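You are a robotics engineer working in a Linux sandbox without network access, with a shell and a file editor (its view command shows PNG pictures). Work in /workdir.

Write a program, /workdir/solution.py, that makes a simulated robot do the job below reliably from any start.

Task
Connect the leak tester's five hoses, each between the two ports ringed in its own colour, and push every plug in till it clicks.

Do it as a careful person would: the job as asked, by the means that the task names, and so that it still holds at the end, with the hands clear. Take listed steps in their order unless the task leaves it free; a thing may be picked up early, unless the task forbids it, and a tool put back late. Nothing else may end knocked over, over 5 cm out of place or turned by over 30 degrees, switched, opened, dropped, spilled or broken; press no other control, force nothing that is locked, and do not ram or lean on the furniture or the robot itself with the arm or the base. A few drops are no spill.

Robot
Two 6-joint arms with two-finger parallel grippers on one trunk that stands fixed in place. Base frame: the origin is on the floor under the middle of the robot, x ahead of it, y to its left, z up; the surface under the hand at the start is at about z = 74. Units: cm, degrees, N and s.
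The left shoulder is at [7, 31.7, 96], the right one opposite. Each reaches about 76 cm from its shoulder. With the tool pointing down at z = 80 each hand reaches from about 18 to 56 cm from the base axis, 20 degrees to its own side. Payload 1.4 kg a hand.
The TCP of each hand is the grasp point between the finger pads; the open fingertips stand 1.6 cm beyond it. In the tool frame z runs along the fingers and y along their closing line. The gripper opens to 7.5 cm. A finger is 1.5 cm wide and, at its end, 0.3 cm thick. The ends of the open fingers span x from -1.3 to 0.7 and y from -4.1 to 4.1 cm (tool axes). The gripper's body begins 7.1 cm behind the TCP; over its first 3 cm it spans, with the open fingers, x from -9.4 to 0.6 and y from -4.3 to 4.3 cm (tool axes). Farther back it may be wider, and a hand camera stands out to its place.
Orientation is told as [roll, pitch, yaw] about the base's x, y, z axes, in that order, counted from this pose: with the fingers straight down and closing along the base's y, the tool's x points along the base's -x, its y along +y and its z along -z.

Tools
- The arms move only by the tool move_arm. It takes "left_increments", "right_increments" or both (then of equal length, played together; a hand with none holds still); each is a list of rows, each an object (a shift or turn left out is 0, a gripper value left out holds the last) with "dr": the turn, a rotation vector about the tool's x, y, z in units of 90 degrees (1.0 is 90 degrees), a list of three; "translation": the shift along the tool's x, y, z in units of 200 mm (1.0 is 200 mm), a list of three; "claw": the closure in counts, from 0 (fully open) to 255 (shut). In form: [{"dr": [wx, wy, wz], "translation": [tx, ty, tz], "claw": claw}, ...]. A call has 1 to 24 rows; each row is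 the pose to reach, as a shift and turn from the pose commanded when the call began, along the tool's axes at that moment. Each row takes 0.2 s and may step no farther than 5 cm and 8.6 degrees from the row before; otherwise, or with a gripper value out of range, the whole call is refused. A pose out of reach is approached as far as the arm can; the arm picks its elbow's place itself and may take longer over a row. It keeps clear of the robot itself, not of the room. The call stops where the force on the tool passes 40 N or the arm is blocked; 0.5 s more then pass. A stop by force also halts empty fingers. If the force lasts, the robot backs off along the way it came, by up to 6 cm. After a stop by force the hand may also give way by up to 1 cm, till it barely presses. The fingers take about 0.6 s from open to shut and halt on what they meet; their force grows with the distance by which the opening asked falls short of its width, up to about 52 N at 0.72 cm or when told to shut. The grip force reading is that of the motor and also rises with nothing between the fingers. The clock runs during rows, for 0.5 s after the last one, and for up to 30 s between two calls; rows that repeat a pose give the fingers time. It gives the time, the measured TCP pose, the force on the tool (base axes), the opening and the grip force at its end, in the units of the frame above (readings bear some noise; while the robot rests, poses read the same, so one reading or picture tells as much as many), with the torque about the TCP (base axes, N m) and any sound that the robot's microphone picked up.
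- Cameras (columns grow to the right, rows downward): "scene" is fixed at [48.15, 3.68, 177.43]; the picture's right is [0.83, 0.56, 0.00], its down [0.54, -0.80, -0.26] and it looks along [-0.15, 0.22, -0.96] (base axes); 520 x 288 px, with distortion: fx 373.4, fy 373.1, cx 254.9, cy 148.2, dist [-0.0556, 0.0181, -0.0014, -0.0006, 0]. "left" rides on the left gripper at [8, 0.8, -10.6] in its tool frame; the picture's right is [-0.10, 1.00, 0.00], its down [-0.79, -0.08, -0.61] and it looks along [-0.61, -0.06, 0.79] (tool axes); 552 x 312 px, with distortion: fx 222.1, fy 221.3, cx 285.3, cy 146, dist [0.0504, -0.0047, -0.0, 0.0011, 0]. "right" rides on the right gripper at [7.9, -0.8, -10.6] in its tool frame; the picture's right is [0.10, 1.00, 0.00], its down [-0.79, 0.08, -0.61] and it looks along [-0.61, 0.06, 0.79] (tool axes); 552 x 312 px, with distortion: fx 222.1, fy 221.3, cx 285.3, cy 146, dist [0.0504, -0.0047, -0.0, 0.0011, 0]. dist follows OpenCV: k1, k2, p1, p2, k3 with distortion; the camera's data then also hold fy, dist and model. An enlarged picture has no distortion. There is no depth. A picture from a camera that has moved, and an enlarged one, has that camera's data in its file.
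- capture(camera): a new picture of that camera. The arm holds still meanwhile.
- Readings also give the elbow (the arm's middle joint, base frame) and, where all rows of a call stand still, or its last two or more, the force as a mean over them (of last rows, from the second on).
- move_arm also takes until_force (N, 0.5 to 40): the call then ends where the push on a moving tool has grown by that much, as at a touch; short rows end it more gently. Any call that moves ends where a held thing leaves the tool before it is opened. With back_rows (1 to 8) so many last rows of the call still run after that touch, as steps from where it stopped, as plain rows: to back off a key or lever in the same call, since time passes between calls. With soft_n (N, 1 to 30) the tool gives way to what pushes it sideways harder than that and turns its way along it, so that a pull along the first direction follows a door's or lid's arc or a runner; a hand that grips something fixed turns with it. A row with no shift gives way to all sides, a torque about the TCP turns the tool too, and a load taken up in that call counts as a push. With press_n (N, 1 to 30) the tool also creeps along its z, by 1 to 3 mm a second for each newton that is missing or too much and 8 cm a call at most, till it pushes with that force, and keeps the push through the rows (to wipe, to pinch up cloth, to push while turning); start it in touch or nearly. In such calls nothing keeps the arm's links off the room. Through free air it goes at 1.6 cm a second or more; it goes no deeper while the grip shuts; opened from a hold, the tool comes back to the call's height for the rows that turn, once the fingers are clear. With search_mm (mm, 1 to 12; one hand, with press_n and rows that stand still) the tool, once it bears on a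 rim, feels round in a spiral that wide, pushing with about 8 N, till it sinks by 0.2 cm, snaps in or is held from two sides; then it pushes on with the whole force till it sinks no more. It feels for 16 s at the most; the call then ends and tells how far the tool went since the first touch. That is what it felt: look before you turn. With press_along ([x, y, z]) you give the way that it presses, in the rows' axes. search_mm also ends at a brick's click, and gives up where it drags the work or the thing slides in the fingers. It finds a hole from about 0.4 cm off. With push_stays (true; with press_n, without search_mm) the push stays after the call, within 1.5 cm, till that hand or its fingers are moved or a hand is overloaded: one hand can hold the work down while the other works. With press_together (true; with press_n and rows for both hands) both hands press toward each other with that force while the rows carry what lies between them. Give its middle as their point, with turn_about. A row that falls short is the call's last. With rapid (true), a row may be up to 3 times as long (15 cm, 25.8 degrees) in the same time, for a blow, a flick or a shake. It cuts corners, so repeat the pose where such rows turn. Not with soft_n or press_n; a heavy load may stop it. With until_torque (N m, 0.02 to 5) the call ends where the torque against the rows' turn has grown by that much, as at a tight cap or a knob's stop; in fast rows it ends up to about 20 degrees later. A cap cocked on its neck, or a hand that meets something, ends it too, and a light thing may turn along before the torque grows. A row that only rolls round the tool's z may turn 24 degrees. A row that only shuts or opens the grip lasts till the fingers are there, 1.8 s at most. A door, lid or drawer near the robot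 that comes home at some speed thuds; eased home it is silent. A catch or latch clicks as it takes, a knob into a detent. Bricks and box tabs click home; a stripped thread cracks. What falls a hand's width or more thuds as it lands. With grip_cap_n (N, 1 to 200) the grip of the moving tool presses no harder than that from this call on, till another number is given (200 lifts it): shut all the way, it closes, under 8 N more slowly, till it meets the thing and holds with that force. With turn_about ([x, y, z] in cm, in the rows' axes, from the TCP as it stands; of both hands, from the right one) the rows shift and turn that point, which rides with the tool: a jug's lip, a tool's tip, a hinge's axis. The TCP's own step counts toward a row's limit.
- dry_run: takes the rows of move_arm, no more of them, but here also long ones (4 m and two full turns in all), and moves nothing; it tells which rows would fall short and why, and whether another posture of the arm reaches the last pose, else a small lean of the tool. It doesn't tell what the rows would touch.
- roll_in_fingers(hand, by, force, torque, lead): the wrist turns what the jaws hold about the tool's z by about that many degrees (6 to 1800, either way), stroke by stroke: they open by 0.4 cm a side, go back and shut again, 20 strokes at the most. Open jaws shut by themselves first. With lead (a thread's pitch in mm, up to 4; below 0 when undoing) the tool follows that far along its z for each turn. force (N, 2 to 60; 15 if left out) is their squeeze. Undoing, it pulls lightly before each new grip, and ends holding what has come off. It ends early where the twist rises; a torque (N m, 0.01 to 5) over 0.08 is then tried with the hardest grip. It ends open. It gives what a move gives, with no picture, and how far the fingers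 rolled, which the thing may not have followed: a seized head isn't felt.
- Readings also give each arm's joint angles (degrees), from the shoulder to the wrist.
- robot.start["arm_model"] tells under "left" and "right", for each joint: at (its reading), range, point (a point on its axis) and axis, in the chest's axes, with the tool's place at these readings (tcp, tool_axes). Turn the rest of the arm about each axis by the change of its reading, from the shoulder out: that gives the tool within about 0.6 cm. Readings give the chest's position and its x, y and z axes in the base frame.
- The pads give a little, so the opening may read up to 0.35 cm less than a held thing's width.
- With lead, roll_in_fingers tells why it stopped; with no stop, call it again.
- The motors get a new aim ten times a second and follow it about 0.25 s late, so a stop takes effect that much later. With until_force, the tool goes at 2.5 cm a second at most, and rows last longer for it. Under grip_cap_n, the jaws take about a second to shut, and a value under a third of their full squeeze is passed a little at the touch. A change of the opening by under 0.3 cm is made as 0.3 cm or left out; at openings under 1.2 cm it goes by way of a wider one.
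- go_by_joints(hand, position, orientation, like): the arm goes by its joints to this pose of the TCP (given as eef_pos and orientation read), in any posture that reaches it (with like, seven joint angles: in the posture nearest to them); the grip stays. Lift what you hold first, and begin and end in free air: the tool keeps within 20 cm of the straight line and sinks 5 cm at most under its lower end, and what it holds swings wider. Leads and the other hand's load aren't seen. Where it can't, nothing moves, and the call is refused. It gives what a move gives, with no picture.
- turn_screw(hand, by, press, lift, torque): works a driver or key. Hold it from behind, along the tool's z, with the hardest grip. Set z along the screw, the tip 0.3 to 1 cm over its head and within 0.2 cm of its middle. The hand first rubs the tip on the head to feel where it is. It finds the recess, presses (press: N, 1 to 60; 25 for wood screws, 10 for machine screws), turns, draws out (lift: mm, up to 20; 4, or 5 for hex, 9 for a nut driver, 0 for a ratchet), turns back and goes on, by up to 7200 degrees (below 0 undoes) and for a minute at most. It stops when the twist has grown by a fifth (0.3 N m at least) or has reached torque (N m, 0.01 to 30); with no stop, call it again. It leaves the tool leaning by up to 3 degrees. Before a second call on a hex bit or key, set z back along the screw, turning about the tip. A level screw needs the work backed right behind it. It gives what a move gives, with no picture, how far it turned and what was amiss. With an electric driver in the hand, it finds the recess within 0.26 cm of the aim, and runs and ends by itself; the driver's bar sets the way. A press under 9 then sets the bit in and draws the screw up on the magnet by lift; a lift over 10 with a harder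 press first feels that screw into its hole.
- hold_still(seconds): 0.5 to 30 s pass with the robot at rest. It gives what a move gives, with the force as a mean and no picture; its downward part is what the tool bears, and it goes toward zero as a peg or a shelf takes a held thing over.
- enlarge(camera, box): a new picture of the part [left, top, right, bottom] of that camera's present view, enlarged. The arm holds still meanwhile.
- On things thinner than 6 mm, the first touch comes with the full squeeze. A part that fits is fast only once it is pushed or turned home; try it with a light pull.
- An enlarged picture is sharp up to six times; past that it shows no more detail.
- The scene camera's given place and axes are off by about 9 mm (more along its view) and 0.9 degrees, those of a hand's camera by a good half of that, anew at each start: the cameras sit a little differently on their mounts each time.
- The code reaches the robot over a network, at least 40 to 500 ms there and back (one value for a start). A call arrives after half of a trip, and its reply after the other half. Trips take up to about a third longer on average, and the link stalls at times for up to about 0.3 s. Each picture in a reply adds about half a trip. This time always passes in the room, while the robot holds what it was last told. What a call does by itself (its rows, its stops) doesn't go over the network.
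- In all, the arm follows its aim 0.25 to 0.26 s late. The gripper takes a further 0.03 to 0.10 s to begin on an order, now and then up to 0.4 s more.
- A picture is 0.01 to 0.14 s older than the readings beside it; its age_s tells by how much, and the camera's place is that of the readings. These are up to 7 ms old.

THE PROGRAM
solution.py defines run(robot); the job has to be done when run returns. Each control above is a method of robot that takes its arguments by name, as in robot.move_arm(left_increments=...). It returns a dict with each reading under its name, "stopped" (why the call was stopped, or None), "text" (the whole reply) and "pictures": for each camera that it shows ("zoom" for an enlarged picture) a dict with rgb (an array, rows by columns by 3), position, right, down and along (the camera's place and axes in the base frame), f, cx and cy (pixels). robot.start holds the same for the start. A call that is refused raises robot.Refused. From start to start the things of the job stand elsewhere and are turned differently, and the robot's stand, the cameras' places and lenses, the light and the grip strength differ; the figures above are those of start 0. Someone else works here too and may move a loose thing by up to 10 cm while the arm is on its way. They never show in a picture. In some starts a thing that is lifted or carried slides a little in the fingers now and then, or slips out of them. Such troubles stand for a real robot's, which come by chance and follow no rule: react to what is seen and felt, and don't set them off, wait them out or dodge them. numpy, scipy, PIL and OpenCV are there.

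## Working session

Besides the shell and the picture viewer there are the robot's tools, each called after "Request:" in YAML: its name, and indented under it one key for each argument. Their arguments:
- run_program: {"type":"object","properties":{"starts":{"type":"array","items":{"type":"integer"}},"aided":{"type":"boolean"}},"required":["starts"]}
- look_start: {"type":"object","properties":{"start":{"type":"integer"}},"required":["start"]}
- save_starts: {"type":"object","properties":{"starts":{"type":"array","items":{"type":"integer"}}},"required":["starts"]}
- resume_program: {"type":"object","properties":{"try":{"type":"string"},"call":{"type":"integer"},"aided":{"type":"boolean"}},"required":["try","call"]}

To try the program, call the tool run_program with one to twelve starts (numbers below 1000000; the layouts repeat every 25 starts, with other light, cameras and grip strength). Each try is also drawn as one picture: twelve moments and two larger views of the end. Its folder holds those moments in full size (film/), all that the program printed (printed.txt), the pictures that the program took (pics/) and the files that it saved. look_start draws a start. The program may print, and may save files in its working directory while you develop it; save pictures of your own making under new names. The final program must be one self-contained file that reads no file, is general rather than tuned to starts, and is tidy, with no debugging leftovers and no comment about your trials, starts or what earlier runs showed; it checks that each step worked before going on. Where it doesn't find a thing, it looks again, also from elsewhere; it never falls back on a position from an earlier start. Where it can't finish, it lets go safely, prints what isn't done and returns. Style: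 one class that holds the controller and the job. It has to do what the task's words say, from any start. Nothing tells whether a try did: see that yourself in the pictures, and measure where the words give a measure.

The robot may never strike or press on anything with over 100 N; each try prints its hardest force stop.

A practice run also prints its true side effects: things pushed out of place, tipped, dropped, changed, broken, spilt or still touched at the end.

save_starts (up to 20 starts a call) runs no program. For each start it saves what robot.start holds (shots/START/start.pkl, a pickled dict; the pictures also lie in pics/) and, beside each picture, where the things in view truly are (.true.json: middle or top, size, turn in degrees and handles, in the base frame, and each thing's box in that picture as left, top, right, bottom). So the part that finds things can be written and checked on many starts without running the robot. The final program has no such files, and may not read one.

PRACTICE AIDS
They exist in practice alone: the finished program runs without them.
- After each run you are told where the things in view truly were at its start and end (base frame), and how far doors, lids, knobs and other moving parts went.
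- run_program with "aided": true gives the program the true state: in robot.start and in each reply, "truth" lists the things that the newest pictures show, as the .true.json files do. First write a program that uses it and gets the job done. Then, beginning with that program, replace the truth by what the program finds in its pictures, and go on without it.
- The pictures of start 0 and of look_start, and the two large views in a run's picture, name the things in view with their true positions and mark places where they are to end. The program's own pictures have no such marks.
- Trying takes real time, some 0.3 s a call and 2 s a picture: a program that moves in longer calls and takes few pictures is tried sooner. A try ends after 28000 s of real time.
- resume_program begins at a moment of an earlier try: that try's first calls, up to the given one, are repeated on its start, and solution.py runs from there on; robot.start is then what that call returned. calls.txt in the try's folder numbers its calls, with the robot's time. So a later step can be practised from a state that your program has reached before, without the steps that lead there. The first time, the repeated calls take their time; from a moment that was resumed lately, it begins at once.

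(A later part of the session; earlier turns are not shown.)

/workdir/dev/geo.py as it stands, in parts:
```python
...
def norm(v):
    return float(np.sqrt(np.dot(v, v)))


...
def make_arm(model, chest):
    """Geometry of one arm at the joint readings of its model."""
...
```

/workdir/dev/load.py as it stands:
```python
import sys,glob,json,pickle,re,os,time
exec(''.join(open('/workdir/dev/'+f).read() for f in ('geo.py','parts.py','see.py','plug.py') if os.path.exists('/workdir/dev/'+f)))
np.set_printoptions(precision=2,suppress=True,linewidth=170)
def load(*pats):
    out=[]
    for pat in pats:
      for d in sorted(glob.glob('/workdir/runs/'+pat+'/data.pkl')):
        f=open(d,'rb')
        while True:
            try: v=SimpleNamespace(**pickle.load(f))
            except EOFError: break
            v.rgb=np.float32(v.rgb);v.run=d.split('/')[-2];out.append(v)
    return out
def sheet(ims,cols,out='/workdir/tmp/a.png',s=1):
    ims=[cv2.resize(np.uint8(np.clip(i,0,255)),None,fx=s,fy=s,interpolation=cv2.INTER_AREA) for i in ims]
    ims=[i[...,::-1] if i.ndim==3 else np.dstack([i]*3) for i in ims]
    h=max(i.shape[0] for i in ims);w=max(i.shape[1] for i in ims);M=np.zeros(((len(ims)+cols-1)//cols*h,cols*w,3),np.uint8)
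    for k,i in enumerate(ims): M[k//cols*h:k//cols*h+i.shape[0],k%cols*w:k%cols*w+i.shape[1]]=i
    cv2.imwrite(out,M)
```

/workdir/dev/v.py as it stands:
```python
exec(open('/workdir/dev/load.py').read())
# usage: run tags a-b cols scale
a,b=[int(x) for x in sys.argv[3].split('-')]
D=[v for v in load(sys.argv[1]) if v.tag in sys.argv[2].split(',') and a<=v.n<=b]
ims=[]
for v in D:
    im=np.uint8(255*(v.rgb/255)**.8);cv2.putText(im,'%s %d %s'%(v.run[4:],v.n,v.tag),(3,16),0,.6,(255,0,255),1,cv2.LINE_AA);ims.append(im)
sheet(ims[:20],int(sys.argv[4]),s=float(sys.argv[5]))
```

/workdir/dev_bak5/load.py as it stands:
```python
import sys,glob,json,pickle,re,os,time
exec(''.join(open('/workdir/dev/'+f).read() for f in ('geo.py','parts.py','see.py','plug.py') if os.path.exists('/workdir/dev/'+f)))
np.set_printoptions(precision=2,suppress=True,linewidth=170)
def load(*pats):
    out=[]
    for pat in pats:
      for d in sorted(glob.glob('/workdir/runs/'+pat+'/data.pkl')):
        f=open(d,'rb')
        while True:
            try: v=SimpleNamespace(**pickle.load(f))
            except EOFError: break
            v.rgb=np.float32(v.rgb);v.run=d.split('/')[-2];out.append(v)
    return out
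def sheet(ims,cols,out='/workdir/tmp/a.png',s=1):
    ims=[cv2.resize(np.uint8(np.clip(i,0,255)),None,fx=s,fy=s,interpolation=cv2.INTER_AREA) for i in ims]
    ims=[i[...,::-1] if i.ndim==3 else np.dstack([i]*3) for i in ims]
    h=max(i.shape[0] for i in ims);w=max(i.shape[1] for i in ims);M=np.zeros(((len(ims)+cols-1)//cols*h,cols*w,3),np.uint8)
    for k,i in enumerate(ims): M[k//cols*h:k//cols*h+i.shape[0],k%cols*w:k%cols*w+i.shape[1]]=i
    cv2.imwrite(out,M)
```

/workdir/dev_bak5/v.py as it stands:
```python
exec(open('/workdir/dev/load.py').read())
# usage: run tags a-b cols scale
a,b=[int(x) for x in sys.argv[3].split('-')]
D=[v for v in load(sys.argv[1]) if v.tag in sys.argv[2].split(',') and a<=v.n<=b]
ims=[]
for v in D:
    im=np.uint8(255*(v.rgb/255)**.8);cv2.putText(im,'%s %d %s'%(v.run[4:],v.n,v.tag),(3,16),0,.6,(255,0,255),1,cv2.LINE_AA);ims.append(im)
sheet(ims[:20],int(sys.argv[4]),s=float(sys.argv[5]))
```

View /workdir/tmp/a.png

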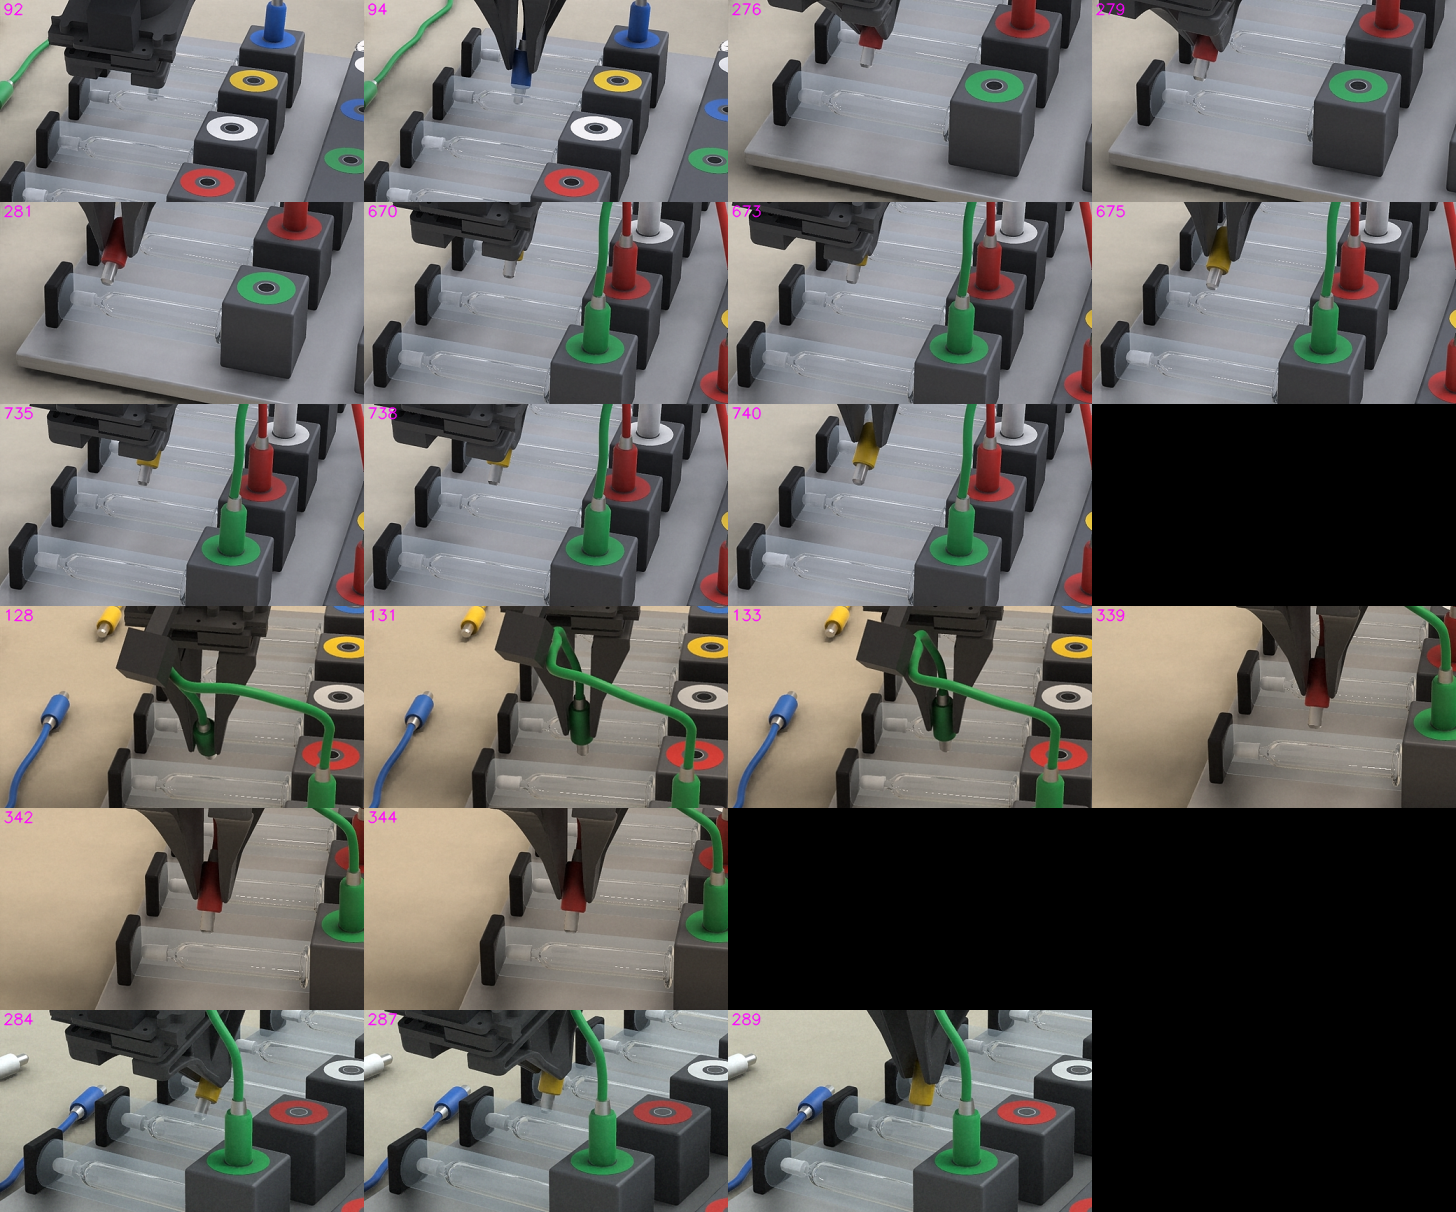

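```bash
cd /workdir; grep -h '^  \. \(26[3-9]\|27[0-9]\|28[0-3]\) \|^hover\|^grasp at\|^picked' runs/031_start16/log.txt | sed -n '/\. 263 /,/\. 283 /p' | cut -c1-140;  grep -h '^  \. \(8[6-9]\|9[0-5]\) ' runs/031_start16/log.txt | cut -c1-140; sed -n 1,12p runs/031_start16/printed.txt | cut -c1-200; ls runs/031_start16
```

```text
  . 263 t 350.2 w 743 pad [29.56 10.97 -0.76] lag [ 1.4 -0.3  2. ] F [0.4, -0.9, 0.8] op 3.1 q [-18.  67.  43.  68.  89. -36.] 
  . 264 t 351.3 w 744 pad [29.41 11.01 -1.02] lag [ 1.  -0.4  1. ] F [-0.1, 0.5, 0.1] op 3.1 q [-18.  67.  44.  67.  89. -36.] 
  . 265 t 352.9 w 746 pad [29.52 10.98 -2.24] lag [ 1.6 -0.2  2.2] F [-0.3, -0.7, 1.6] op 3.1 q [-18.  67.  46.  65.  89. -36.] 
  . 266 t 353.9 w 747 pad [29.57 10.97 -2.4 ] lag [ 1.3 -0.2  2. ] F [-1.4, -0.4, -0.4] op 3.1 q [-18.  68.  45.  65.  89. -36.] 
  . 267 t 354.9 w 748 pad [29.37 10.91 -2.69] lag [ 1.5 -0.2  2. ] F [0.9, 0.5, 0.3] op 3.1 q [-18.  68.  46.  65.  89. -36.] 
grasp at [-0.01 -0.08  0.07] dz -0.07260025387402891 shift [-0. -0. -0.]
  . 269 t 356.1 w 751 pad [29.35 10.96 -2.7 ] lag [ 1.5 -0.2  1.9] F [0.8, -0.3, 0.0] op 1.26 q [-18.  68.  46.  65.  89. -36.] 
picked 1.26 [-1.73  0.    2.81] -38
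  . 271 t 357.0 w 754 pad [29.35 10.95 -2.71] lag [ 1.5 -0.2  1.9] F [0.0, 0.1, 1.0] op 1.26 q [-18.  68.  46.  65.  89. -36.] 
  . 272 t 359.0 w 759 pad [30.44 11.04  6.5 ] lag [ 0.9 -0.1  1.5] F [-1.2, -0.7, -1.0] op 1.25 q [-18.  69.  22.  85.  88. -36.] 
  . 273 t 364.0 w 772 pad [16.16  9.79  0.68] lag [ 1.5 -0.1  1.7] F [1.2, 0.5, 1.0] op 1.26 q [-34.  32. 104.  41.  87.  54.] 
  . 275 t 365.9 w 778 pad [15.94  9.73  0.28] lag [ 1.7 -0.2  1.6] F [-0.2, 0.5, -0.7] op 1.26 q [-34.  33. 104.  41.  87.  55.] 
  . 277 t 367.3 w 783 pad [15.81  9.63  0.1 ] lag [ 1.5 -0.3  1.4] F [-0.2, 0.0, 0.6] op 1.34 q [-34.  33. 104.  41.  87.  55.] 
  . 278 t 369.4 w 789 pad [16.66 13.04  1.23] lag [ 1.5 -0.5  1.5] F [-0.8, -1.9, 0.8] op 1.34 q [-37.  34.  99.  43.  88.  52.] 
  . 280 t 371.5 w 797 pad [16.63 13.03  1.15] lag [ 1.3 -0.2  0.7] F [2.2, 1.3, 0.0] op 1.34 q [-30.  27. 111.  30. 103.  58.] 
  . 282 t 372.9 w 802 pad [16.64 13.01  1.14] lag [ 1.3 -0.2  0.7] F [0.2, 0.0, 0.4] op 1.25 q [-30.  27. 111.  29. 103.  58.] 
  . 283 t 374.5 w 807 pad [16.04 11.36  8.81] lag [ 0.7 -0.1  0.6] F [-1.1, -1.2, -1.2] op 1.25 q [-29.  17. 104.  47. 102.  59.] 
  . 86 t 113.2 w 248 pad [ 29.04 -14.77  -2.96] lag [ 0.1 -0.1  0.5] F [-1.4, 0.0, 0.6] op 1.25 q [11. 68. 47. 69. 89. -0.] 
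  . 87 t 115.0 w 253 pad [ 29.25 -14.77   4.49] lag [-0.  -0.  -0.5] F [-1.1, -0.4, -1.5] op 1.25 q [11. 65. 37. 82. 89. -0.] 
  . 88 t 119.8 w 268 pad [ 14.91 -10.98  -0.59] lag [0.3 0.1 0.2] F [-0.2, 0.4, -0.1] op 1.25 q [ -9.  26. 124.  31.  73.  79.] 
  . 90 t 121.2 w 273 pad [ 14.8  -11.01  -0.71] lag [0.2 0.1 0.1] F [-0.4, 0.0, 0.5] op 1.31 q [ -9.  26. 124.  31.  73.  79.] 
  . 91 t 123.0 w 279 pad [14.88 -8.81  0.  ] lag [-0.3 -0.9  0.3] F [-0.7, -2.5, 0.3] op 1.34 q [-13.  26. 122.  35.  73.  75.] 
  . 93 t 126.1 w 290 pad [14.78 -8.75 -0.06] lag [-0.  -0.8 -0.3] F [0.8, -1.6, -0.6] op 1.34 q [  6.  20. 124.  36. 106.  95.] 
  . 95 t 127.6 w 296 pad [14.76 -8.72 -0.06] lag [-0.  -0.7 -0.3] F [0.3, -1.3, 0.4] op 1.25 q [  6.  20. 124.  37. 106.  95.] 
calls.txt
data.pkl
film
film.png
log.txt
pics
printed.txt
solution.py
state_1181.pkl
state_1196.pkl
state_1204.pkl
state_1263.pkl
state_1401.pkl
state_141.pkl
state_167.pkl
state_192.pkl
state_249.pkl
state_31.pkl
state_324.pkl
state_383.pkl
state_442.pkl
state_485.pkl
state_530.pkl
state_598.pkl
state_649.pkl
state_714.pkl
state_73.pkl
state_908.pkl
state_967.pkl
state_997.pkl
```

```bash
cd /workdir; cat > tmp/t22.py <<'E'
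# where does a lasting lag at small force begin and end?
import sys,re,glob,numpy as np
num=lambda s:[float(x) for x in re.findall(r'-?\d+\.?\d*(?:e-?\d+)?',s)]
for d in sorted(glob.glob('/workdir/runs/'+sys.argv[1])):
    rows=[]
    for l in open(d+'/log.txt'):
        m=re.match(r'  \. (\d+) t .* lag \[(.*?)\] F \[(.*?)\]',l)
        if m and np.linalg.norm(num(m[3]))<3.5: rows.append((int(m[1]),np.array(num(m[2]))))
    L=np.array([r[1] for r in rows]); med=np.array([np.median(L[i:i+7],0) for i in range(len(L))]); big=np.linalg.norm(med,axis=1)>.8
    print(d[-8:],'share %.2f'%big.mean(),end=' ')
    i=0
    while i<len(L):
        if big[i]:
            j=i
            while j<len(L) and big[j:j+8].any(): j+=1
            if j-i>6: print('%d-%d'%(rows[i][0],rows[min(j,len(L)-1)][0]),np.median(L[i:j],0).round(1),end=' ')
            i=j
        i+=1
    print()
E
python3 tmp/t22.py '031*'; grep -h '^  \. \(19[0-9]\|20[0-9]\|21[0-9]\|22[0-9]\) ' runs/031_start16/log.txt | cut -c1-170
```

```text
_start11 share 0.03 109-132 [0.1 0.4 0.5] 
_start14 share 0.07 249-260 [0.2 0.1 0.8] 529-571 [0.  0.2 0.6] 
_start16 share 0.44 102-328 [ 1.2 -0.2  1.5] 596-791 [0.7 0.3 1.4] 804-901 [0.7 0.6 1.1] 1017-1042 [-0.2 -0.8  0. ] 1289-1361 [0.7 0.6 0.4] 
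1_start2 share 0.02 
_start20 share 0.12 339-430 [-0.7  0.   0.6] 678-701 [-0.3 -0.8  0.2] 773-788 [-0.1 -0.8  0. ] 
_start24 share 0.08 120-143 [-0.2  0.9 -0.3] 369-394 [-0.3  0.8 -0.4] 427-454 [-0.3  0.6 -0.3] 488-513 [-0.2  0.5 -0.2] 733-748 [0.7 0.6 0.1] 
1_start3 share 0.52 260-302 [0.8 0.  0.7] 319-384 [0.8 0.1 0.5] 396-630 [0.9 0.1 1. ] 643-788 [0.9 0.  1. ] 
1_start9 share 0.05 
  . 190 t 244.1 w 546 pad [31.02 -2.39 -2.34] lag [ 1.2 -0.5  2.4] F [-0.3, 0.8, 0.1] op 2.66 q [  9.  55.  77.  46. 114. -85.] 
  . 191 t 244.9 w 547 pad [31.02 -2.39 -2.34] lag [ 1.2 -0.5  2.4] F [-0.4, -0.3, 0.9] op 2.66 q [  9.  55.  77.  46. 114. -85.] 
  . 192 t 246.8 w 549 pad [31.94 -2.37  5.28] lag [ 0.6 -0.2  1. ] F [-0.7, -0.3, 0.2] op 2.66 q [  8.  49.  71.  58. 113. -85.] 
  . 193 t 251.4 w 553 pad [ 8.21 -0.75 14.36] lag [0.7 0.  1.5] F [0.1, -0.5, -0.1] op 2.66 q [-11.  20.  95.  82.  91. -12.] 
  . 195 t 253.6 w 560 pad [21.99 -2.23 19.73] lag [0.5 0.2 2.1] F [1.5, 1.3, 1.5] op 2.66 q [-7. 15. 83. 64. 88.  0.] 
  . 198 t 257.7 w 566 pad [38.72 -3.1   5.2 ] lag [ 0.9 -0.3  2.1] F [-4.1, -0.9, -0.4] op 2.66 q [-15.  68.  36.  61.  49.  -5.] 
  . 201 t 262.1 w 571 pad [ 38.71 -13.36   3.73] lag [ 0.9 -0.   1.7] F [2.0, -1.0, -0.5] op 2.66 q [ 19.  71.  31.  64. 128.   7.] 
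  . 203 t 267.1 w 578 pad [40.76 -6.78  1.08] lag [ 0.9 -0.3  1.7] F [1.4, -0.4, 0.5] op 2.66 q [-7. 69. 39. 62. 77. 85.] 
  . 204 t 268.1 w 579 pad [40.76 -6.38  1.55] lag [ 0.9 -0.6  1.4] F [2.3, 0.1, 0.0] op 2.66 q [-8. 67. 41. 60. 77. 84.] 
  . 206 t 269.9 w 581 pad [40.61 -6.56  1.59] lag [ 1.  -0.3  1.8] F [-1.6, -0.9, -0.1] op 2.66 q [-7. 66. 43. 60. 78. 84.] 
  . 208 t 271.9 w 584 pad [40.19 -6.23  0.72] lag [ 0.8 -0.5  1.5] F [-2.5, -1.2, -0.6] op 2.66 q [-8. 66. 45. 59. 78. 84.] 
  . 210 t 273.5 w 586 pad [41.08 -6.71 -0.94] lag [ 1.1 -0.2  2.8] F [-2.7, 0.3, 0.2] op 2.66 q [-7. 69. 43. 56. 78. 85.] 
  . 211 t 274.5 w 587 pad [40.74 -6.71 -1.78] lag [ 1.4 -0.2  2.7] F [0.0, 0.7, 0.1] op 2.66 q [-7. 69. 44. 56. 78. 85.] 
  . 212 t 275.3 w 588 pad [40.71 -6.65 -1.84] lag [ 1.5 -0.2  2.9] F [0.4, 0.3, 0.7] op 2.66 q [-7. 70. 44. 56. 78. 85.] 
  . 213 t 276.7 w 590 pad [41.35 -6.87 -3.32] lag [ 1.6 -0.2  3.2] F [-1.7, 0.6, 1.2] op 2.66 q [-7. 72. 42. 54. 78. 85.] 
  . 214 t 278.3 w 593 pad [41.16 -6.94 -3.84] lag [ 1.4 -0.2  2.7] F [1.3, 1.2, 0.9] op 1.3 q [-7. 73. 42. 54. 78. 85.] 
  . 216 t 279.7 w 596 pad [41.15 -6.97 -3.84] lag [ 1.4 -0.2  2.7] F [-1.5, 0.1, 0.3] op 1.22 q [-7. 73. 42. 54. 78. 85.] 
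  . 217 t 284.7 w 608 pad [26.05  7.22 22.65] lag [ 0.6 -0.   1. ] F [0.9, 0.4, -0.2] op 1.22 q [-20.  28.  59.  72.  81. -19.] 
  . 220 t 288.2 w 620 pad [25.07  6.85 -0.24] lag [ 1.4 -0.3  2. ] F [0.5, 0.3, 1.0] op 1.22 q [-21.  30. 114.   8.  77. -20.] 
  . 222 t 290.1 w 623 pad [24.82  6.88 -0.65] lag [ 1.4 -0.3  1.9] F [0.7, -0.3, 1.0] op 1.22 q [-21.  30. 114.   8.  78. -20.] 
  . 224 t 291.0 w 627 pad [24.74  6.88 -0.74] lag [ 1.4 -0.3  1.8] F [-0.9, -0.2, -0.6] op 1.3 q [-21.  30. 114.   7.  78. -20.] 
  . 225 t 293.2 w 633 pad [21.17  6.36  0.22] lag [ 1.8 -0.3  1.3] F [2.0, -0.6, -1.0] op 1.31 q [-23.  25. 119.  11.  77. -21.] 
  . 227 t 296.3 w 643 pad [21.33  6.49  1.11] lag [ 1.7 -0.2  1.5] F [-2.7, -1.5, 0.0] op 1.31 q [-17.  52.  70.  66.  91. -18.] 
  . 229 t 297.8 w 648 pad [21.34  6.54  1.14] lag [ 1.7 -0.2  1.5] F [0.3, 0.8, 0.2] op 1.22 q [-17.  52.  69.  66.  91. -18.] 
```

```bash
cd /workdir; awk '/  \. 96 /,/  \. 128 /' runs/031_start16/log.txt | grep -v '\. err\|\. pic\|\. side' | cut -c1-170; awk '/  \. 246 /,/  \. 266 /' runs/031_start3/log.txt | grep -v '\. err\|\. pic\|\. side' | cut -c1-170
```

```text
  . 96 t 129.2 w 301 pad [14.96 -9.72  7.61] lag [-0.3 -0.  -0.5] F [-0.4, 0.7, -0.4] op 1.25 q [  8.  11. 115.  54. 106.  97.] 
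held blue score 1.02 share 0.67 tip [-0.13 -0.04  4.45] lean [ 3.98 -0.3 ]
  . 98 t 132.5 w 313 pad [-0.06 -6.94  7.89] lag [0.2 0.1 0.2] F [1.4, 0.6, 0.1] op 1.25 q [ -8. -21. 145.  53.  93.  51.] 
held blue score 0.86 share 0.62 tip [-0.06 -0.01  4.36] lean [ 3.93 -0.68]
ring [ 0.19 -0.04 -0.13] heading -120
  . 101 t 134.7 w 321 pad [ 0.07 -7.09  3.81] lag [0.3 0.1 0.2] F [-0.2, 0.4, 1.0] op 1.25 q [ -8. -15. 151.  40.  92.  50.] 
aimed [-0.05 -0.01  0.48]
  . 102 t 136.1 w 325 pad [ 0.02 -7.01  2.94] lag [0.2 0.1 0.2] F [-0.6, 0.9, 0.7] op 1.25 q [ -8. -13. 152.  37.  92.  50.] 
touch 0.3 [-0.1   0.06 -0.39]
  . 103 t 137.3 w 330 pad [ 0.   -7.1   2.69] lag [0.2 0.2 0.4] F [-1.3, 1.1, 6.5] op 1.25 q [ -8. -13. 153.  36.  92.  50.] 
touch 0.8 [-0.12 -0.03 -0.64]
  . 104 t 138.5 w 333 pad [-0.03 -7.05  2.69] lag [0.6 0.  0.5] F [0.9, 0.5, 5.0] op 1.25 q [ -8. -13. 153.  36.  93.  50.] 
push 7 [-0.14  0.05 -0.63] False [0.9, 0.5, 5.0]
  . 105 t 139.9 w 337 pad [-0.08 -6.96  2.64] lag [ 1.5 -0.1  1.2] F [-0.1, -0.2, 14.5] op 1.25 q [ -8. -13. 153.  36.  93.  51.] 
push 14 [-0.2   0.14 -0.68] False [-0.1, -0.2, 14.5]
  . 106 t 141.1 w 341 pad [-0.12 -7.    2.61] lag [ 2.  -0.3  1.6] F [1.0, 1.0, 21.1] op 1.25 q [ -8. -13. 153.  36.  93.  51.] 
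push 21 [-0.25  0.09 -0.72] False [1.0, 1.0, 21.1]
  . 107 t 142.3 w 345 pad [-0.27 -7.01  2.49] lag [ 2.4 -0.5  1.8] F [0.4, 0.4, 24.1] op 1.25 q [ -8. -13. 153.  36.  93.  50.] 
push 27 [-0.42  0.09 -0.84] False [0.4, 0.4, 24.1]
  . 108 t 143.3 w 348 pad [-0.27 -7.01  2.49] lag [ 2.9 -0.6  2.3] F [0.4, 0.7, 24.3] op 1.25 q [ -8. -13. 153.  36.  93.  50.] 
push 33 [-0.42  0.09 -0.84] False [0.4, 0.7, 24.3]
  . 109 t 144.9 w 354 pad [ 0.96 -7.14  3.33] lag [ 0.5 -0.1  0.4] F [0.2, -0.5, 0.0] op 1.25 q [ -8. -14. 152.  37.  92.  51.] 
  . 110 t 146.3 w 358 pad [ 0.51 -7.02  8.61] lag [ 0.4 -0.2  0.4] F [0.2, 0.9, -0.3] op 1.25 q [ -9. -22. 143.  53.  92.  50.] 
  . 111 t 147.3 w 360 pad [ 0.21 -7.03  8.16] lag [0.8 0.  0.8] F [-0.2, 0.9, 0.5] op 1.25 q [ -9. -21. 144.  53.  92.  50.] 
held blue score 0.87 share 0.67 tip [-0.04 -0.04  4.27] lean [ 3.29 -0.2 ]
ring [ 0.16 -0.02 -0.18] heading -120
  . 114 t 149.7 w 370 pad [ 0.63 -6.7   3.3 ] lag [ 1.  -0.1  0.8] F [-0.3, -0.5, 1.1] op 1.25 q [-10. -12. 150.  38.  92.  49.] 
  . 115 t 150.8 w 372 pad [ 0.62 -6.57  3.29] lag [ 0.8 -0.1  0.7] F [0.6, -0.1, -0.3] op 1.25 q [-10. -13. 151.  38.  91.  48.] 
  . 116 t 151.7 w 375 pad [ 0.31 -6.75  3.  ] lag [ 0.9 -0.   0.8] F [1.0, 0.7, 0.1] op 1.25 q [-10. -12. 151.  37.  92.  49.] 
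  . 117 t 152.7 w 379 pad [ 0.4  -6.67  3.07] lag [ 0.6 -0.2  0.5] F [1.1, 0.0, -0.4] op 1.25 q [-10. -12. 151.  37.  92.  49.] 
aimed [ 0.03 -0.04  0.57]
  . 118 t 154.1 w 383 pad [ 0.55 -6.66  2.64] lag [ 1.2 -0.2  1.2] F [-0.2, 1.1, 8.1] op 1.25 q [-10. -11. 152.  36.  92.  49.] 
touch 0.3 [ 0.18 -0.02  0.15]
  . 119 t 155.1 w 386 pad [ 0.56 -6.59  2.63] lag [ 1.1 -0.3  1. ] F [-1.1, 0.0, 8.3] op 1.25 q [-10. -11. 151.  36.  92.  49.] 
push 7 [0.18 0.05 0.13] False [-1.1, 0.0, 8.3]
  . 120 t 156.3 w 389 pad [ 0.56 -6.62  2.61] lag [ 1.6 -0.4  1.5] F [-0.2, 0.1, 12.8] op 1.25 q [-10. -11. 151.  36.  92.  49.] 
push 14 [0.17 0.03 0.11] False [-0.2, 0.1, 12.8]
  . 121 t 157.5 w 393 pad [ 0.55 -6.56  2.58] lag [ 2.1 -0.5  1.9] F [-0.1, 1.4, 19.5] op 1.25 q [-10. -11. 151.  36.  92.  49.] 
push 21 [0.16 0.1  0.08] False [-0.1, 1.4, 19.5]
  . 122 t 159.0 w 398 pad [ 0.61 -6.7   2.77] lag [ 0.5 -0.1  0.4] F [0.2, 0.0, -1.5] op 1.25 q [-10. -11. 151.  36.  92.  49.] 
  . 123 t 160.5 w 402 pad [ 0.21 -6.75  7.83] lag [ 0.4 -0.1  0.4] F [0.2, -0.2, -1.2] op 1.25 q [-10. -21. 145.  52.  92.  53.] 
held blue score 0.86 share 0.62 tip [-0.05 -0.02  4.36] lean [ 4.22 -0.12]
ring [ 0.12  0.03 -0.19] heading -115
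  . 126 t 163.0 w 412 pad [ 0.2  -6.86  3.33] lag [ 0.9 -0.1  0.9] F [-0.3, 1.5, 0.2] op 1.25 q [ -9. -14. 152.  39.  93.  54.] 
  . 127 t 164.0 w 416 pad [ 0.16 -6.73  3.24] lag [ 0.8 -0.3  0.7] F [0.3, -0.2, 0.7] op 1.25 q [-10. -14. 152.  38.  93.  54.] 
  . 128 t 165.0 w 418 pad [ 0.43 -6.66  3.46] lag [ 0.7 -0.1  0.7] F [1.6, -0.1, 0.2] op 1.25 q [-10. -15. 152.  38.  93.  54.] 
  . 246 t 361.3 w 830 pad [ 7.09 -7.02  8.22] lag [-0.7 -0.1 -0.6] F [-0.4, 0.1, -0.8] op 1.28 q [ -4. -16. 144.  26.  85.  -7.] 
held yellow score 1.06 share 0.67 tip [0.67 0.02 3.42] lean [30.22  0.45]
ring [ 0.07 -0.06 -0.15] heading -180
  . 249 t 364.0 w 837 pad [ 7.13 -6.94  4.06] lag [-0.   0.1  0.2] F [-1.1, -0.1, 0.6] op 1.28 q [ -4. -10. 152.  11.  84.  -7.] 
  . 250 t 365.2 w 840 pad [ 7.17 -7.08  3.85] lag [-0.   0.   0.1] F [0.2, 0.1, 0.0] op 1.28 q [ -4. -10. 152.  10.  84.  -7.] 
  . 251 t 366.4 w 843 pad [ 7.41 -7.04  4.29] lag [-0.1  0.  -0.1] F [1.5, 0.5, 0.2] op 1.28 q [ -4. -11. 152.  10.  84.  -7.] 
  . 252 t 367.7 w 846 pad [ 7.17 -7.06  3.87] lag [0.1 0.  0.2] F [-0.4, 0.5, 0.2] op 1.28 q [ -4. -10. 152.  10.  85.  -7.] 
  . 253 t 368.8 w 848 pad [ 7.15 -7.02  4.02] lag [-0.2  0.1 -0.2] F [0.2, -0.4, -1.2] op 1.28 q [ -4. -10. 152.  11.  84.  -7.] 
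aimed [-0.04  0.06  0.59]
  . 254 t 370.3 w 851 pad [ 7.2  -7.13  3.16] lag [ 0.1 -0.   0.3] F [-0.2, -0.4, 2.4] op 1.28 q [ -4.  -8. 153.   8.  84.  -7.] 
touch 0.3 [-0.   -0.06 -0.27]
  . 255 t 371.5 w 853 pad [ 7.26 -7.12  2.81] lag [ 0.2 -0.   0.4] F [-2.3, 0.3, 4.8] op 1.28 q [ -4.  -7. 153.   7.  84.  -7.] 
touch 0.8 [ 0.05 -0.06 -0.62]
  . 256 t 373.5 w 856 pad [ 7.13 -7.11  2.66] lag [2.9 0.1 1.5] F [-0.1, -0.6, 8.3] op 1.28 q [ -4.  -7. 153.   6.  85.  -7.] 
push 7 [-0.08 -0.03 -0.76] False [-0.1, -0.6, 8.3]
  . 257 t 375.4 w 861 pad [ 6.9  -7.03  2.41] lag [5.6 0.3 2.5] F [-0.5, 0.2, 12.9] op 1.28 q [ -4.  -7. 153.   6.  85.  -7.] 
push 14 [-0.34  0.08 -1.02] False [-0.5, 0.2, 12.9]
  . 258 t 376.9 w 864 pad [ 6.78 -7.01  1.91] lag [8.5 0.5 3.1] F [0.4, 0.4, 16.6] op 1.28 q [ -4.  -6. 154.   5.  85.  -7.]  heard: snap
push 21 [-0.47  0.11 -1.52] True [0.4, 0.4, 16.6]
  . 259 t 379.1 w 868 pad [ 7.26 -7.18  2.22] lag [0.1 0.2 0.4] F [-1.2, 0.7, 2.6] op 1.28 q [ -4.  -6. 154.   4.  84.  -7.] 
  . 260 t 380.2 w 870 pad [ 7.39 -7.17  2.28] lag [0.2 0.2 0.4] F [0.0, -1.2, 0.8] op 2.57 q [ -4.  -6. 154.   4.  84.  -7.] 
  . 261 t 387.7 w 875 pad [ 7.81 -7.28 19.02] lag [0.3 0.  0.1] F [0.3, -0.1, -0.7] op 2.57 q [ -4. -23. 125.  48.  84.  -7.] 
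== mark 262 [(0, 2), (1, 1), (1, 4)]
  . 263 t 391.5 w 879 pad [25.35  2.33 12.61] lag [ 0.4 -0.1  1.5] F [-2.6, -0.2, 0.2] op 2.57 q [-17.  42.  61.  77.  59. -87.] 
  . 265 t 397.4 w 884 pad [ 28.17 -17.05  19.01] lag [0.3 0.  0.6] F [-0.5, 0.7, 0.0] op 2.57 q [ 20.  36.  56.  78. 119.  86.] 
  . 266 t 398.8 w 885 pad [ 28.38 -17.35  12.6 ] lag [0.5 0.  1.5] F [0.5, -0.4, 0.6] op 2.57 q [ 21.  46.  53.  80. 120.  90.] 
```

```bash
cd /workdir; python3 - <<'E'
import pickle,glob,re,collections
C=collections.Counter();ex={}
def walk(o):
    if isinstance(o,dict):
        if isinstance(o.get('text'),str): yield o['text']
        for v in o.values(): yield from walk(v)
    elif isinstance(o,(list,tuple)):
        for v in o: yield from walk(v)
for f in glob.glob('runs/*/log.pkl'):
    try: L=pickle.load(open(f,'rb'))
    except Exception as e: continue
    for t in walk(L):
        for l in t.split('\n'):
            k=re.sub(r'-?\d+\.?\d*','#',l)[:150];C[k]+=1;ex[k]=l
for k,n in C.most_common(): 
    if not k.startswith(('truth','right')): print(n,ex[k][:260])
s=pickle.load(open('shots/16/start.pkl','rb'));print(s['arm_model']['left']['range'])
E
cat runs/03[01]*/log.txt | grep '^  \. [0-9]* t' | sed 's/.*q \[[^]]*\]//' | sed 's/-\?[0-9.]\+/#/g' | sort | uniq -c | sort -rn | cut -c1-330 | head
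```

```text
334 clock: 62.0
334 left_eef_pos: [30.86, 34.99, 95.52]
334 left_orientation: [-0.3, 0.8, 0.0]
334 left_ft_force: [-0.8, 1.2, 0.3]
334 left_wrist_torque: [-0.01, 0.01, 0.02]
334 left_opening: 7.5
334 left_gripper_force: 0.1
334 left_joint angles: [-9.8, 6.4, 0.0, 103.6, 70.8, 89.8, -9.8]
334 left_elbow: [10.89, 30.8, 122.2]
334 chest position: [-0.01, -0.01, 96.0]
334 chest axes: [[1.0, 0.0, 0.0], [0.0, 1.0, 0.0], [0.0, 0.0, 1.0]]
305 left joints allow a turn about the tool's z of: [110.0, -130.0]
221 1.03 times; it has an f, cx and cy of its own
100 left_mean force: [0.17, 0.08, -0.44]
8 stops so far: 2, the hardest at 40 N
8 taken
5 stopped in row 8 (left hand): the force on the tool changed by as much as was asked; the commanded pose now lies on the row's line, as far along as the tool got
3 stops so far: 1
2 stopped in row 4 (left hand): the arm was blocked (hand on something outside); the commanded pose is now the measured one
2 heard: snap
2 left hand out of reach, approached as far as the arm can: row 2 (row 2: joint 4 at its end (1 is at the shoulder); short by 1.1 cm and 5.0 degrees)
1 stopped in row 3 (left hand): the force on the tool passed its limit at 40 N (the readings are from after the stop); the commanded pose is now the measured one
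1 the left tool went since the first touch: [0.05, -0.22, -0.13]
1 stopped in row 3 (left hand): the held thing left the tool; the commanded pose is now the measured one
[[-148.0, 173.0], [-88.0, 118.0], [0.0, 0.0], [2.0, 175.0], [-88.0, 88.0], [2.0, 178.0], [-118.0, 118.0]]
   7377  
     91   heard: snap
     11   heard: pop
      5  stopped in row # (left hand): the held thing left the tool; the commanded pose is now the measured one
      4  stopped in row # (right hand): the force on the tool passed its limit at # N (the readings are from after the stop); the commanded pose is now the measured one
      4  stopped in row # (left hand): the force on the tool changed by as much as was asked; the commanded pose now lies on the row's line, as far along as the tool got
      2  stopped in row # (right hand): the arm was blocked (hand on something outside); the commanded pose is now the measured one
      1  stopped in row # (right hand): the force on the tool changed by as much as was asked; the commanded pose now lies on the row's line, as far along as the tool got
      1  stopped in row # (left hand): the held thing left the tool; the commanded pose is now the measured one heard: thud
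      1   heard: thud
```

```bash
cd /workdir; awk '/  \. 489 /,/  \. 502 /' runs/031_start20/log.txt | grep -v '\. err\|\. pic\|\. side' | cut -c1-150; awk '/  \. 512 /,/  \. 521 /' runs/031_start20/log.txt | grep -v '\. err\|\. pic\|\. side' | cut -c1-150; awk '/  \. 164 /,/  \. 176 /' runs/031_start11/log.txt | grep -v '\. err\|\. pic\|\. side' | cut -c1-150; grep calibrated runs/031*/log.txt | cut -c1-200
```

```text
  . 512 t 852.3 w 1982 pad [31.05  5.56  0.39] lag [0.4 0.1 0.7] F [-3.5, -0.3, 0.3] op 2.66 q [ 19.  74.  32.  64. 108. -72.] 
  . drift [0.   0.35 0.31] [-1.21  0.38 -0.41]
hover 1.5 [0.45 0.15 0.  ] cost 4.985456911819686 lift 0.2494346956533917
  . 516 t 856.3 w 1989 pad [32.54  5.57 -0.99] lag [0.9 0.6 1.8] F [-3.9, 0.6, 3.5] op 2.66 q [ 18.  79.  25.  64. 108. -72.] 
  . 518 t 858.8 w 1993 pad [30.47  4.85 -3.15] lag [-0.5  0.1  0.3] F [-9.0, -2.5, 3.3] op 2.66 q [ 18.  79.  28.  65. 108. -73.] 
held back [-1.15 -0.35 -0.88]
  . 519 t 860.5 w 1996 pad [29.24  4.55 -3.97] lag [-2.2  0.2  0.7] F [3.6, 1.7, -1.6] op 2.66 q [ 19.  79.  32.  65. 111. -73.] stopped in row 4 (rig
TROUBLE the arm stopped: stopped in row 4 (right hand): the arm was blocked (hand on something outside); the commanded pose is now the measured one
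  . 521 t 862.6 w 1999 pad [29.54  4.8  -3.45] lag [0.3 0.2 0.5] F [0.3, 0.9, 0.1] op 2.66 q [ 20.  79.  31.  65. 111. -74.] 
runs/031_start11/log.txt:calibrated [-0.    0.36  0.79  3.86 -0.61 -1.87 -0.33 -0.08 -0.13 -0.02 -0.19 -0.04] (array([ 32.08, -27.83,  78.63]), np.float64(6.249938511092937)) rms 0.3864504259431758
runs/031_start14/log.txt:calibrated [-0.    0.19  0.24 -1.92  2.   -1.81  0.83  0.15 -1.1   0.34  0.07 -0.02] (array([32.68, 37.45, 78.58]), np.float64(1.7717911324069673)) rms 0.36521483305367064
runs/031_start16/log.txt:calibrated [ 0.    0.48  0.62  0.36  0.66  0.24  0.27  0.13  0.11  0.04  0.02 -0.12] (array([21.14, 36.99, 78.62]), np.float64(-1.1277601496234841)) rms 0.3371494720295619
runs/031_start2/log.txt:calibrated [ 0.    0.23  0.81  1.76 -2.19  1.98  0.36 -0.15 -0.25  0.17  0.02  0.02] (array([24.92, 34.89, 78.75]), np.float64(-0.9244665229883431)) rms 0.26922482619458293
runs/031_start20/log.txt:calibrated [-0.    0.12  1.16  2.86 -0.61 -0.64  0.18  0.05 -1.19 -0.22 -0.15 -0.09] (array([ 28.7 , -26.24,  78.59]), np.float64(-0.8855045420088634)) rms 0.3707642369103375
runs/031_start24/log.txt:calibrated [ 0.   -0.05 -0.11 -2.25 -2.13  2.36 -0.06 -0.05 -0.65 -0.06 -0.17 -0.08] (array([17.34, 36.14, 78.59]), np.float64(3.819950411245167)) rms 0.2682911718081361
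runs/031_start3/log.txt:calibrated [-0.    0.16  0.3  -2.54  0.67 -1.51  0.34  0.12 -1.27 -0.13 -0.11 -0.01] (array([25.7 , 38.66, 78.62]), np.float64(-5.875041350910744)) rms 0.3016891678951853
runs/031_start9/log.txt:calibrated [-0.    0.51  0.66 -2.22 -0.49  0.13 -0.49  0.16 -0.21 -0.24 -0.48 -0.15] (array([28.26, 43.65, 78.54]), np.float64(-5.352358467548985)) rms 0.37437299182943584
```

```bash
cd /workdir; sed -n '/== mark 483/,/== mark 503/p' runs/031_start20/log.txt | grep -v '\. pic\|\. side\|spotted' | cut -c1-150 | tail -14;  sed -n '/== mark 160/,/== mark 177/p' runs/031_start11/log.txt | grep -v '\. pic\|\. side\|spotted' | cut -c1-170 | tail -12; python3 - <<'E'
exec(open('/workdir/dev/load.py').read())
for st,lo,hi in ((20,483,575),(11,160,177)):
  for v in load('031_start%d'%st):
    if lo<=v.n<=hi and v.tag=='hover':
        print(v.n,v.middle,[ (x['centre']) for x in v.truth if x['name']==v.colour+' plug'],v.table)
E
python3 dev/v.py 031_start20 hover,close 483-540 4 0.65
```

```text
  . 492 t 818.5 w 1938 pad [30.62  5.64  0.04] lag [0.2 0.  0.4] F [-3.6, -0.1, -0.2] op 2.66 q [ 19.  74.  32.  65. 108. -71.] 
  . err 492 False 0.22 0.16 -0.47 0.67 0.02 0.21 -1.0 1.0 -1.0 1.0 -1.0 -1.0 0.0 0.0 0.0 0.0 0.0 0.0 19.0 73.84 32.15 64.61 107.89 -71.37
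  . drift [0.08 0.18 0.07] [-0.63  0.1  -0.24]
hover 1.5 [0.45 0.15 0.  ] cost 4.9982101940797 lift 0.25790582822644126
  . 496 t 822.5 w 1945 pad [31.01  5.34 -1.91] lag [-0.4  0.2  0.8] F [-13.8, -2.5, 6.1] op 2.64 q [ 19.  80.  25.  67. 108. -72.] 
  . err 496 False -0.29 2.19 -3.82 0.8 -0.55 0.18 -1.0 1.0 -1.0 1.0 -0.8 -1.0 0.0 0.0 0.0 0.0 0.0 0.0 18.72 79.65 25.04 66.85 108.39 -72.16
  . 497 t 823.7 w 1946 pad [28.68  4.53 -4.49] lag [-2.2 -0.3 -1. ] F [-11.4, -1.2, 5.8] op 2.66 q [ 19.  80.  30.  67. 110. -72.] 
  . err 497 False -0.67 1.45 -8.76 0.53 -1.71 0.49 -1.0 1.0 -1.0 1.0 -1.0 1.0 -0.16 1.21 -2.1 0.44 -0.3 0.1 19.1 80.39 29.98 67.12 109.55 -72.47
  . 500 t 828.5 w 1953 pad [29.53  4.73 -3.63] lag [-2.2 -0.5 -2.2] F [-2.1, -1.6, -0.2] op 2.66 q [ 19.  80.  29.  66. 109. -72.] stopped in row 4 (r
TROUBLE the arm stopped: stopped in row 4 (right hand): the force on the tool passed its limit at 40 N (the readings are from after the stop); the com
  . 502 t 830.6 w 1956 pad [29.84  4.93 -2.98] lag [0.3 0.2 0.7] F [-1.6, -0.4, 0.4] op 2.66 q [ 19.  79.  29.  66. 109. -72.] 
  . 503 t 832.7 w 1959 pad [29.72  4.98  3.09] lag [-0.1 -0.1 -0.3] F [3.3, 1.1, 0.5] op 2.66 q [ 19.  59.  57.  50. 110. -72.] 
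  . err 503 False -0.09 -0.03 0.25 -0.57 -0.01 -0.08 1.0 -1.0 1.0 -1.0 1.0 1.0 0.0 0.0 0.0 0.0 0.0 0.0 19.4 58.51 56.69 49.62 110.4 -71.64
== mark 503 [(0, 1), (0, 2), (0, 3), (1, 0), (1, 1), (1, 4)]
measured blue [29.84 13.83 -3.55] [ 0.83 -0.49 -0.28]
  . 169 t 213.1 w 521 pad [28.6  14.84  0.18] lag [0.2 0.1 0.5] F [-4.0, -1.3, 0.3] op 2.65 q [ 24.  70.  35.  54. 111.  53.] 
  . err 169 False 0.22 0.18 -0.28 0.66 0.21 0.19 -1.0 1.0 -1.0 1.0 -1.0 -0.8 0.0 0.0 0.0 0.0 0.0 0.0 23.75 70.49 34.53 54.24 110.5 53.38
hover 1.5 [ 0.75 -0.15  0.  ] cost 1.4288269101574098 lift 0
  . 171 t 215.1 w 527 pad [30.16 14.86 -0.81] lag [2.4 1.8 4.9] F [-7.7, -2.4, 12.3] op 2.65 q [ 23.  76.  26.  55. 110.  53.] 
  . err 171 False -0.33 7.01 -11.5 6.54 0.62 -0.37 -1.0 1.0 -1.0 1.0 -0.8 -1.0 0.0 0.0 0.0 0.0 0.0 0.0 23.11 75.89 26.24 55.22 109.78 52.72
  . 174 t 219.0 w 533 pad [27.85 13.81 -4.  ] lag [0.3 0.7 1.5] F [-4.6, -1.2, 3.6] op 2.65 q [ 23.  78.  29.  56. 110.  52.] stopped in row 4 (right hand): the force on 
TROUBLE the arm stopped: stopped in row 4 (right hand): the force on the tool passed its limit at 40 N (the readings are from after the stop); the commanded pose is now t
  . 176 t 220.7 w 536 pad [28.31 14.01 -3.77] lag [0.4 0.2 0.3] F [3.2, 1.2, 1.9] op 2.65 q [ 23.  77.  29.  56. 110.  52.] 
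  . 177 t 222.5 w 538 pad [27.92 13.92  1.6 ] lag [-0.3 -0.3 -1.1] F [2.4, 1.1, -0.8] op 2.65 q [ 23.  58.  57.  39. 111.  52.] 
  . err 177 False -0.03 -1.34 1.6 -2.03 -0.01 0.1 1.0 -1.0 1.0 -1.0 1.0 -0.8 0.0 0.0 0.0 0.0 0.0 0.0 23.15 57.69 57.42 38.8 110.65 52.29
== mark 177 []
495 [ 59.95 -22.08  74.63] [[63.6, 9.7, 74.7], [61.6, -22.8, 74.7]] 73.9933741181781
515 [ 60.13 -22.18  74.64] [[63.7, 9.6, 74.7], [61.7, -22.8, 74.7]] 73.9933741181781
541 [ 60.72 -22.53  74.63] [[63.7, 9.5, 74.7], [62.3, -23.0, 74.7]] 73.9933741181781
567 [ 60.73 -22.43  74.64] [[63.7, 9.5, 74.7], [62.3, -23.0, 74.7]] 73.9933741181781
170 [ 60.24 -10.84  75.08] [[48.8, -30.1, 76.5], [61.5, -11.4, 74.9]] 74.03408605954674
```

View /workdir/tmp/a.png

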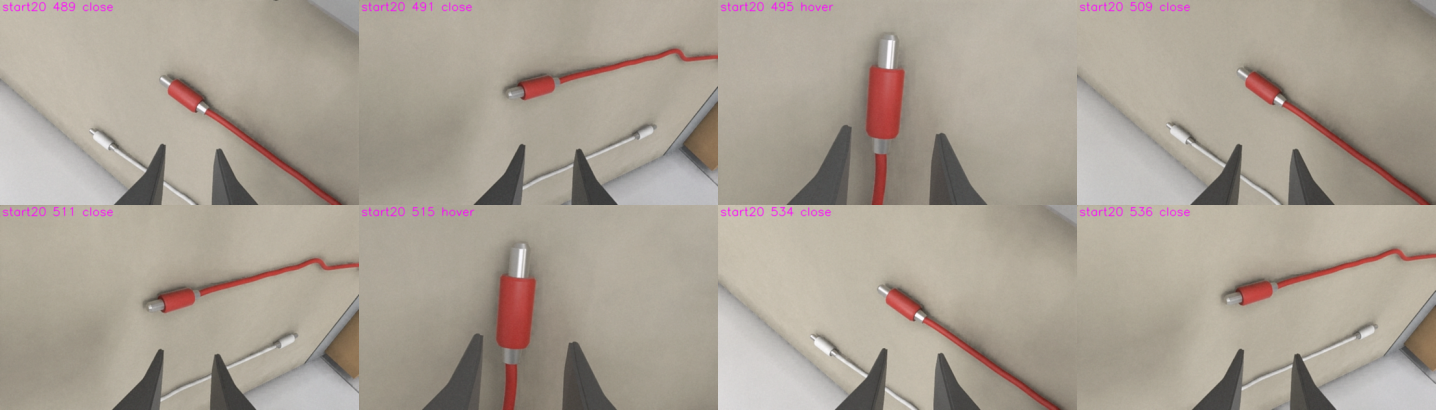

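```bash
cd /workdir; python3 - <<'E'
import glob,numpy as np
exec(open('/workdir/dev/load.py').read())
s=pickle.load(open('shots/16/start.pkl','rb'));arm=make_arm(s['arm_model']['left'],np.array(s['chest position']));print(arm.limits,norm(arm.upper),norm(arm.fore))
R=[]
for f in glob.glob('runs/03[01]*/log.txt'):
    for l in open(f):
        if l.startswith('  . err') and 'False' in l:
            v=np.array(l.split()[4:],float)
            if len(v)==24: R.append((v[20]+v[2],v[2],v[19],v[21],v[22],'start11' in f or 'start20' in f,abs(v[14])))
R=np.array(R)
for right in (0,1):
  for lo,hi in ((0,18),(18,21),(21,24),(24,27),(27,30),(30,34),(34,40),(40,50),(50,70),(70,140),(140,150),(150,170)):
    m=(R[:,0]>=lo)&(R[:,0]<hi)&(R[:,5]==right)
    if m.any(): print(right,lo,hi,m.sum(),np.percentile(np.abs(R[m,1]),[50,90,100]))
E
```

```text
[[-148.    173.  ]
 [ -88.    118.  ]
 [  19.75  175.  ]
 [ -88.     88.  ]
 [   2.    178.  ]
 [-118.    118.  ]] 26.40313238992677 25.226353283818096
0 18 21 3 [1.73 2.32 2.47]
0 21 24 16 [1.04 4.17 4.43]
0 24 27 26 [1.48 2.86 4.25]
0 27 30 42 [0.93 2.35 3.26]
0 30 34 58 [0.98 2.54 6.02]
0 34 40 124 [ 0.71  1.92 12.67]
0 40 50 284 [0.48 1.47 8.73]
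0 50 70 450 [0.42 1.22 6.  ]
0 70 140 2064 [0.21 0.72 3.34]
0 140 150 511 [0.18 0.62 2.85]
0 150 170 279 [0.14 0.81 3.18]
1 0 18 3 [15.64 17.22 17.61]
1 18 21 2 [5.71 6.99 7.31]
1 21 24 6 [3.33 8.73 8.76]
1 24 27 26 [1.38 3.32 5.26]
1 27 30 29 [1.35 4.12 8.17]
1 30 34 52 [0.86 2.56 4.15]
1 34 40 54 [0.77 1.54 4.42]
1 40 50 96 [0.55 1.31 2.1 ]
1 50 70 119 [0.39 1.26 2.44]
1 70 140 620 [0.22 0.57 1.38]
1 140 150 22 [0.15 0.54 0.69]
```

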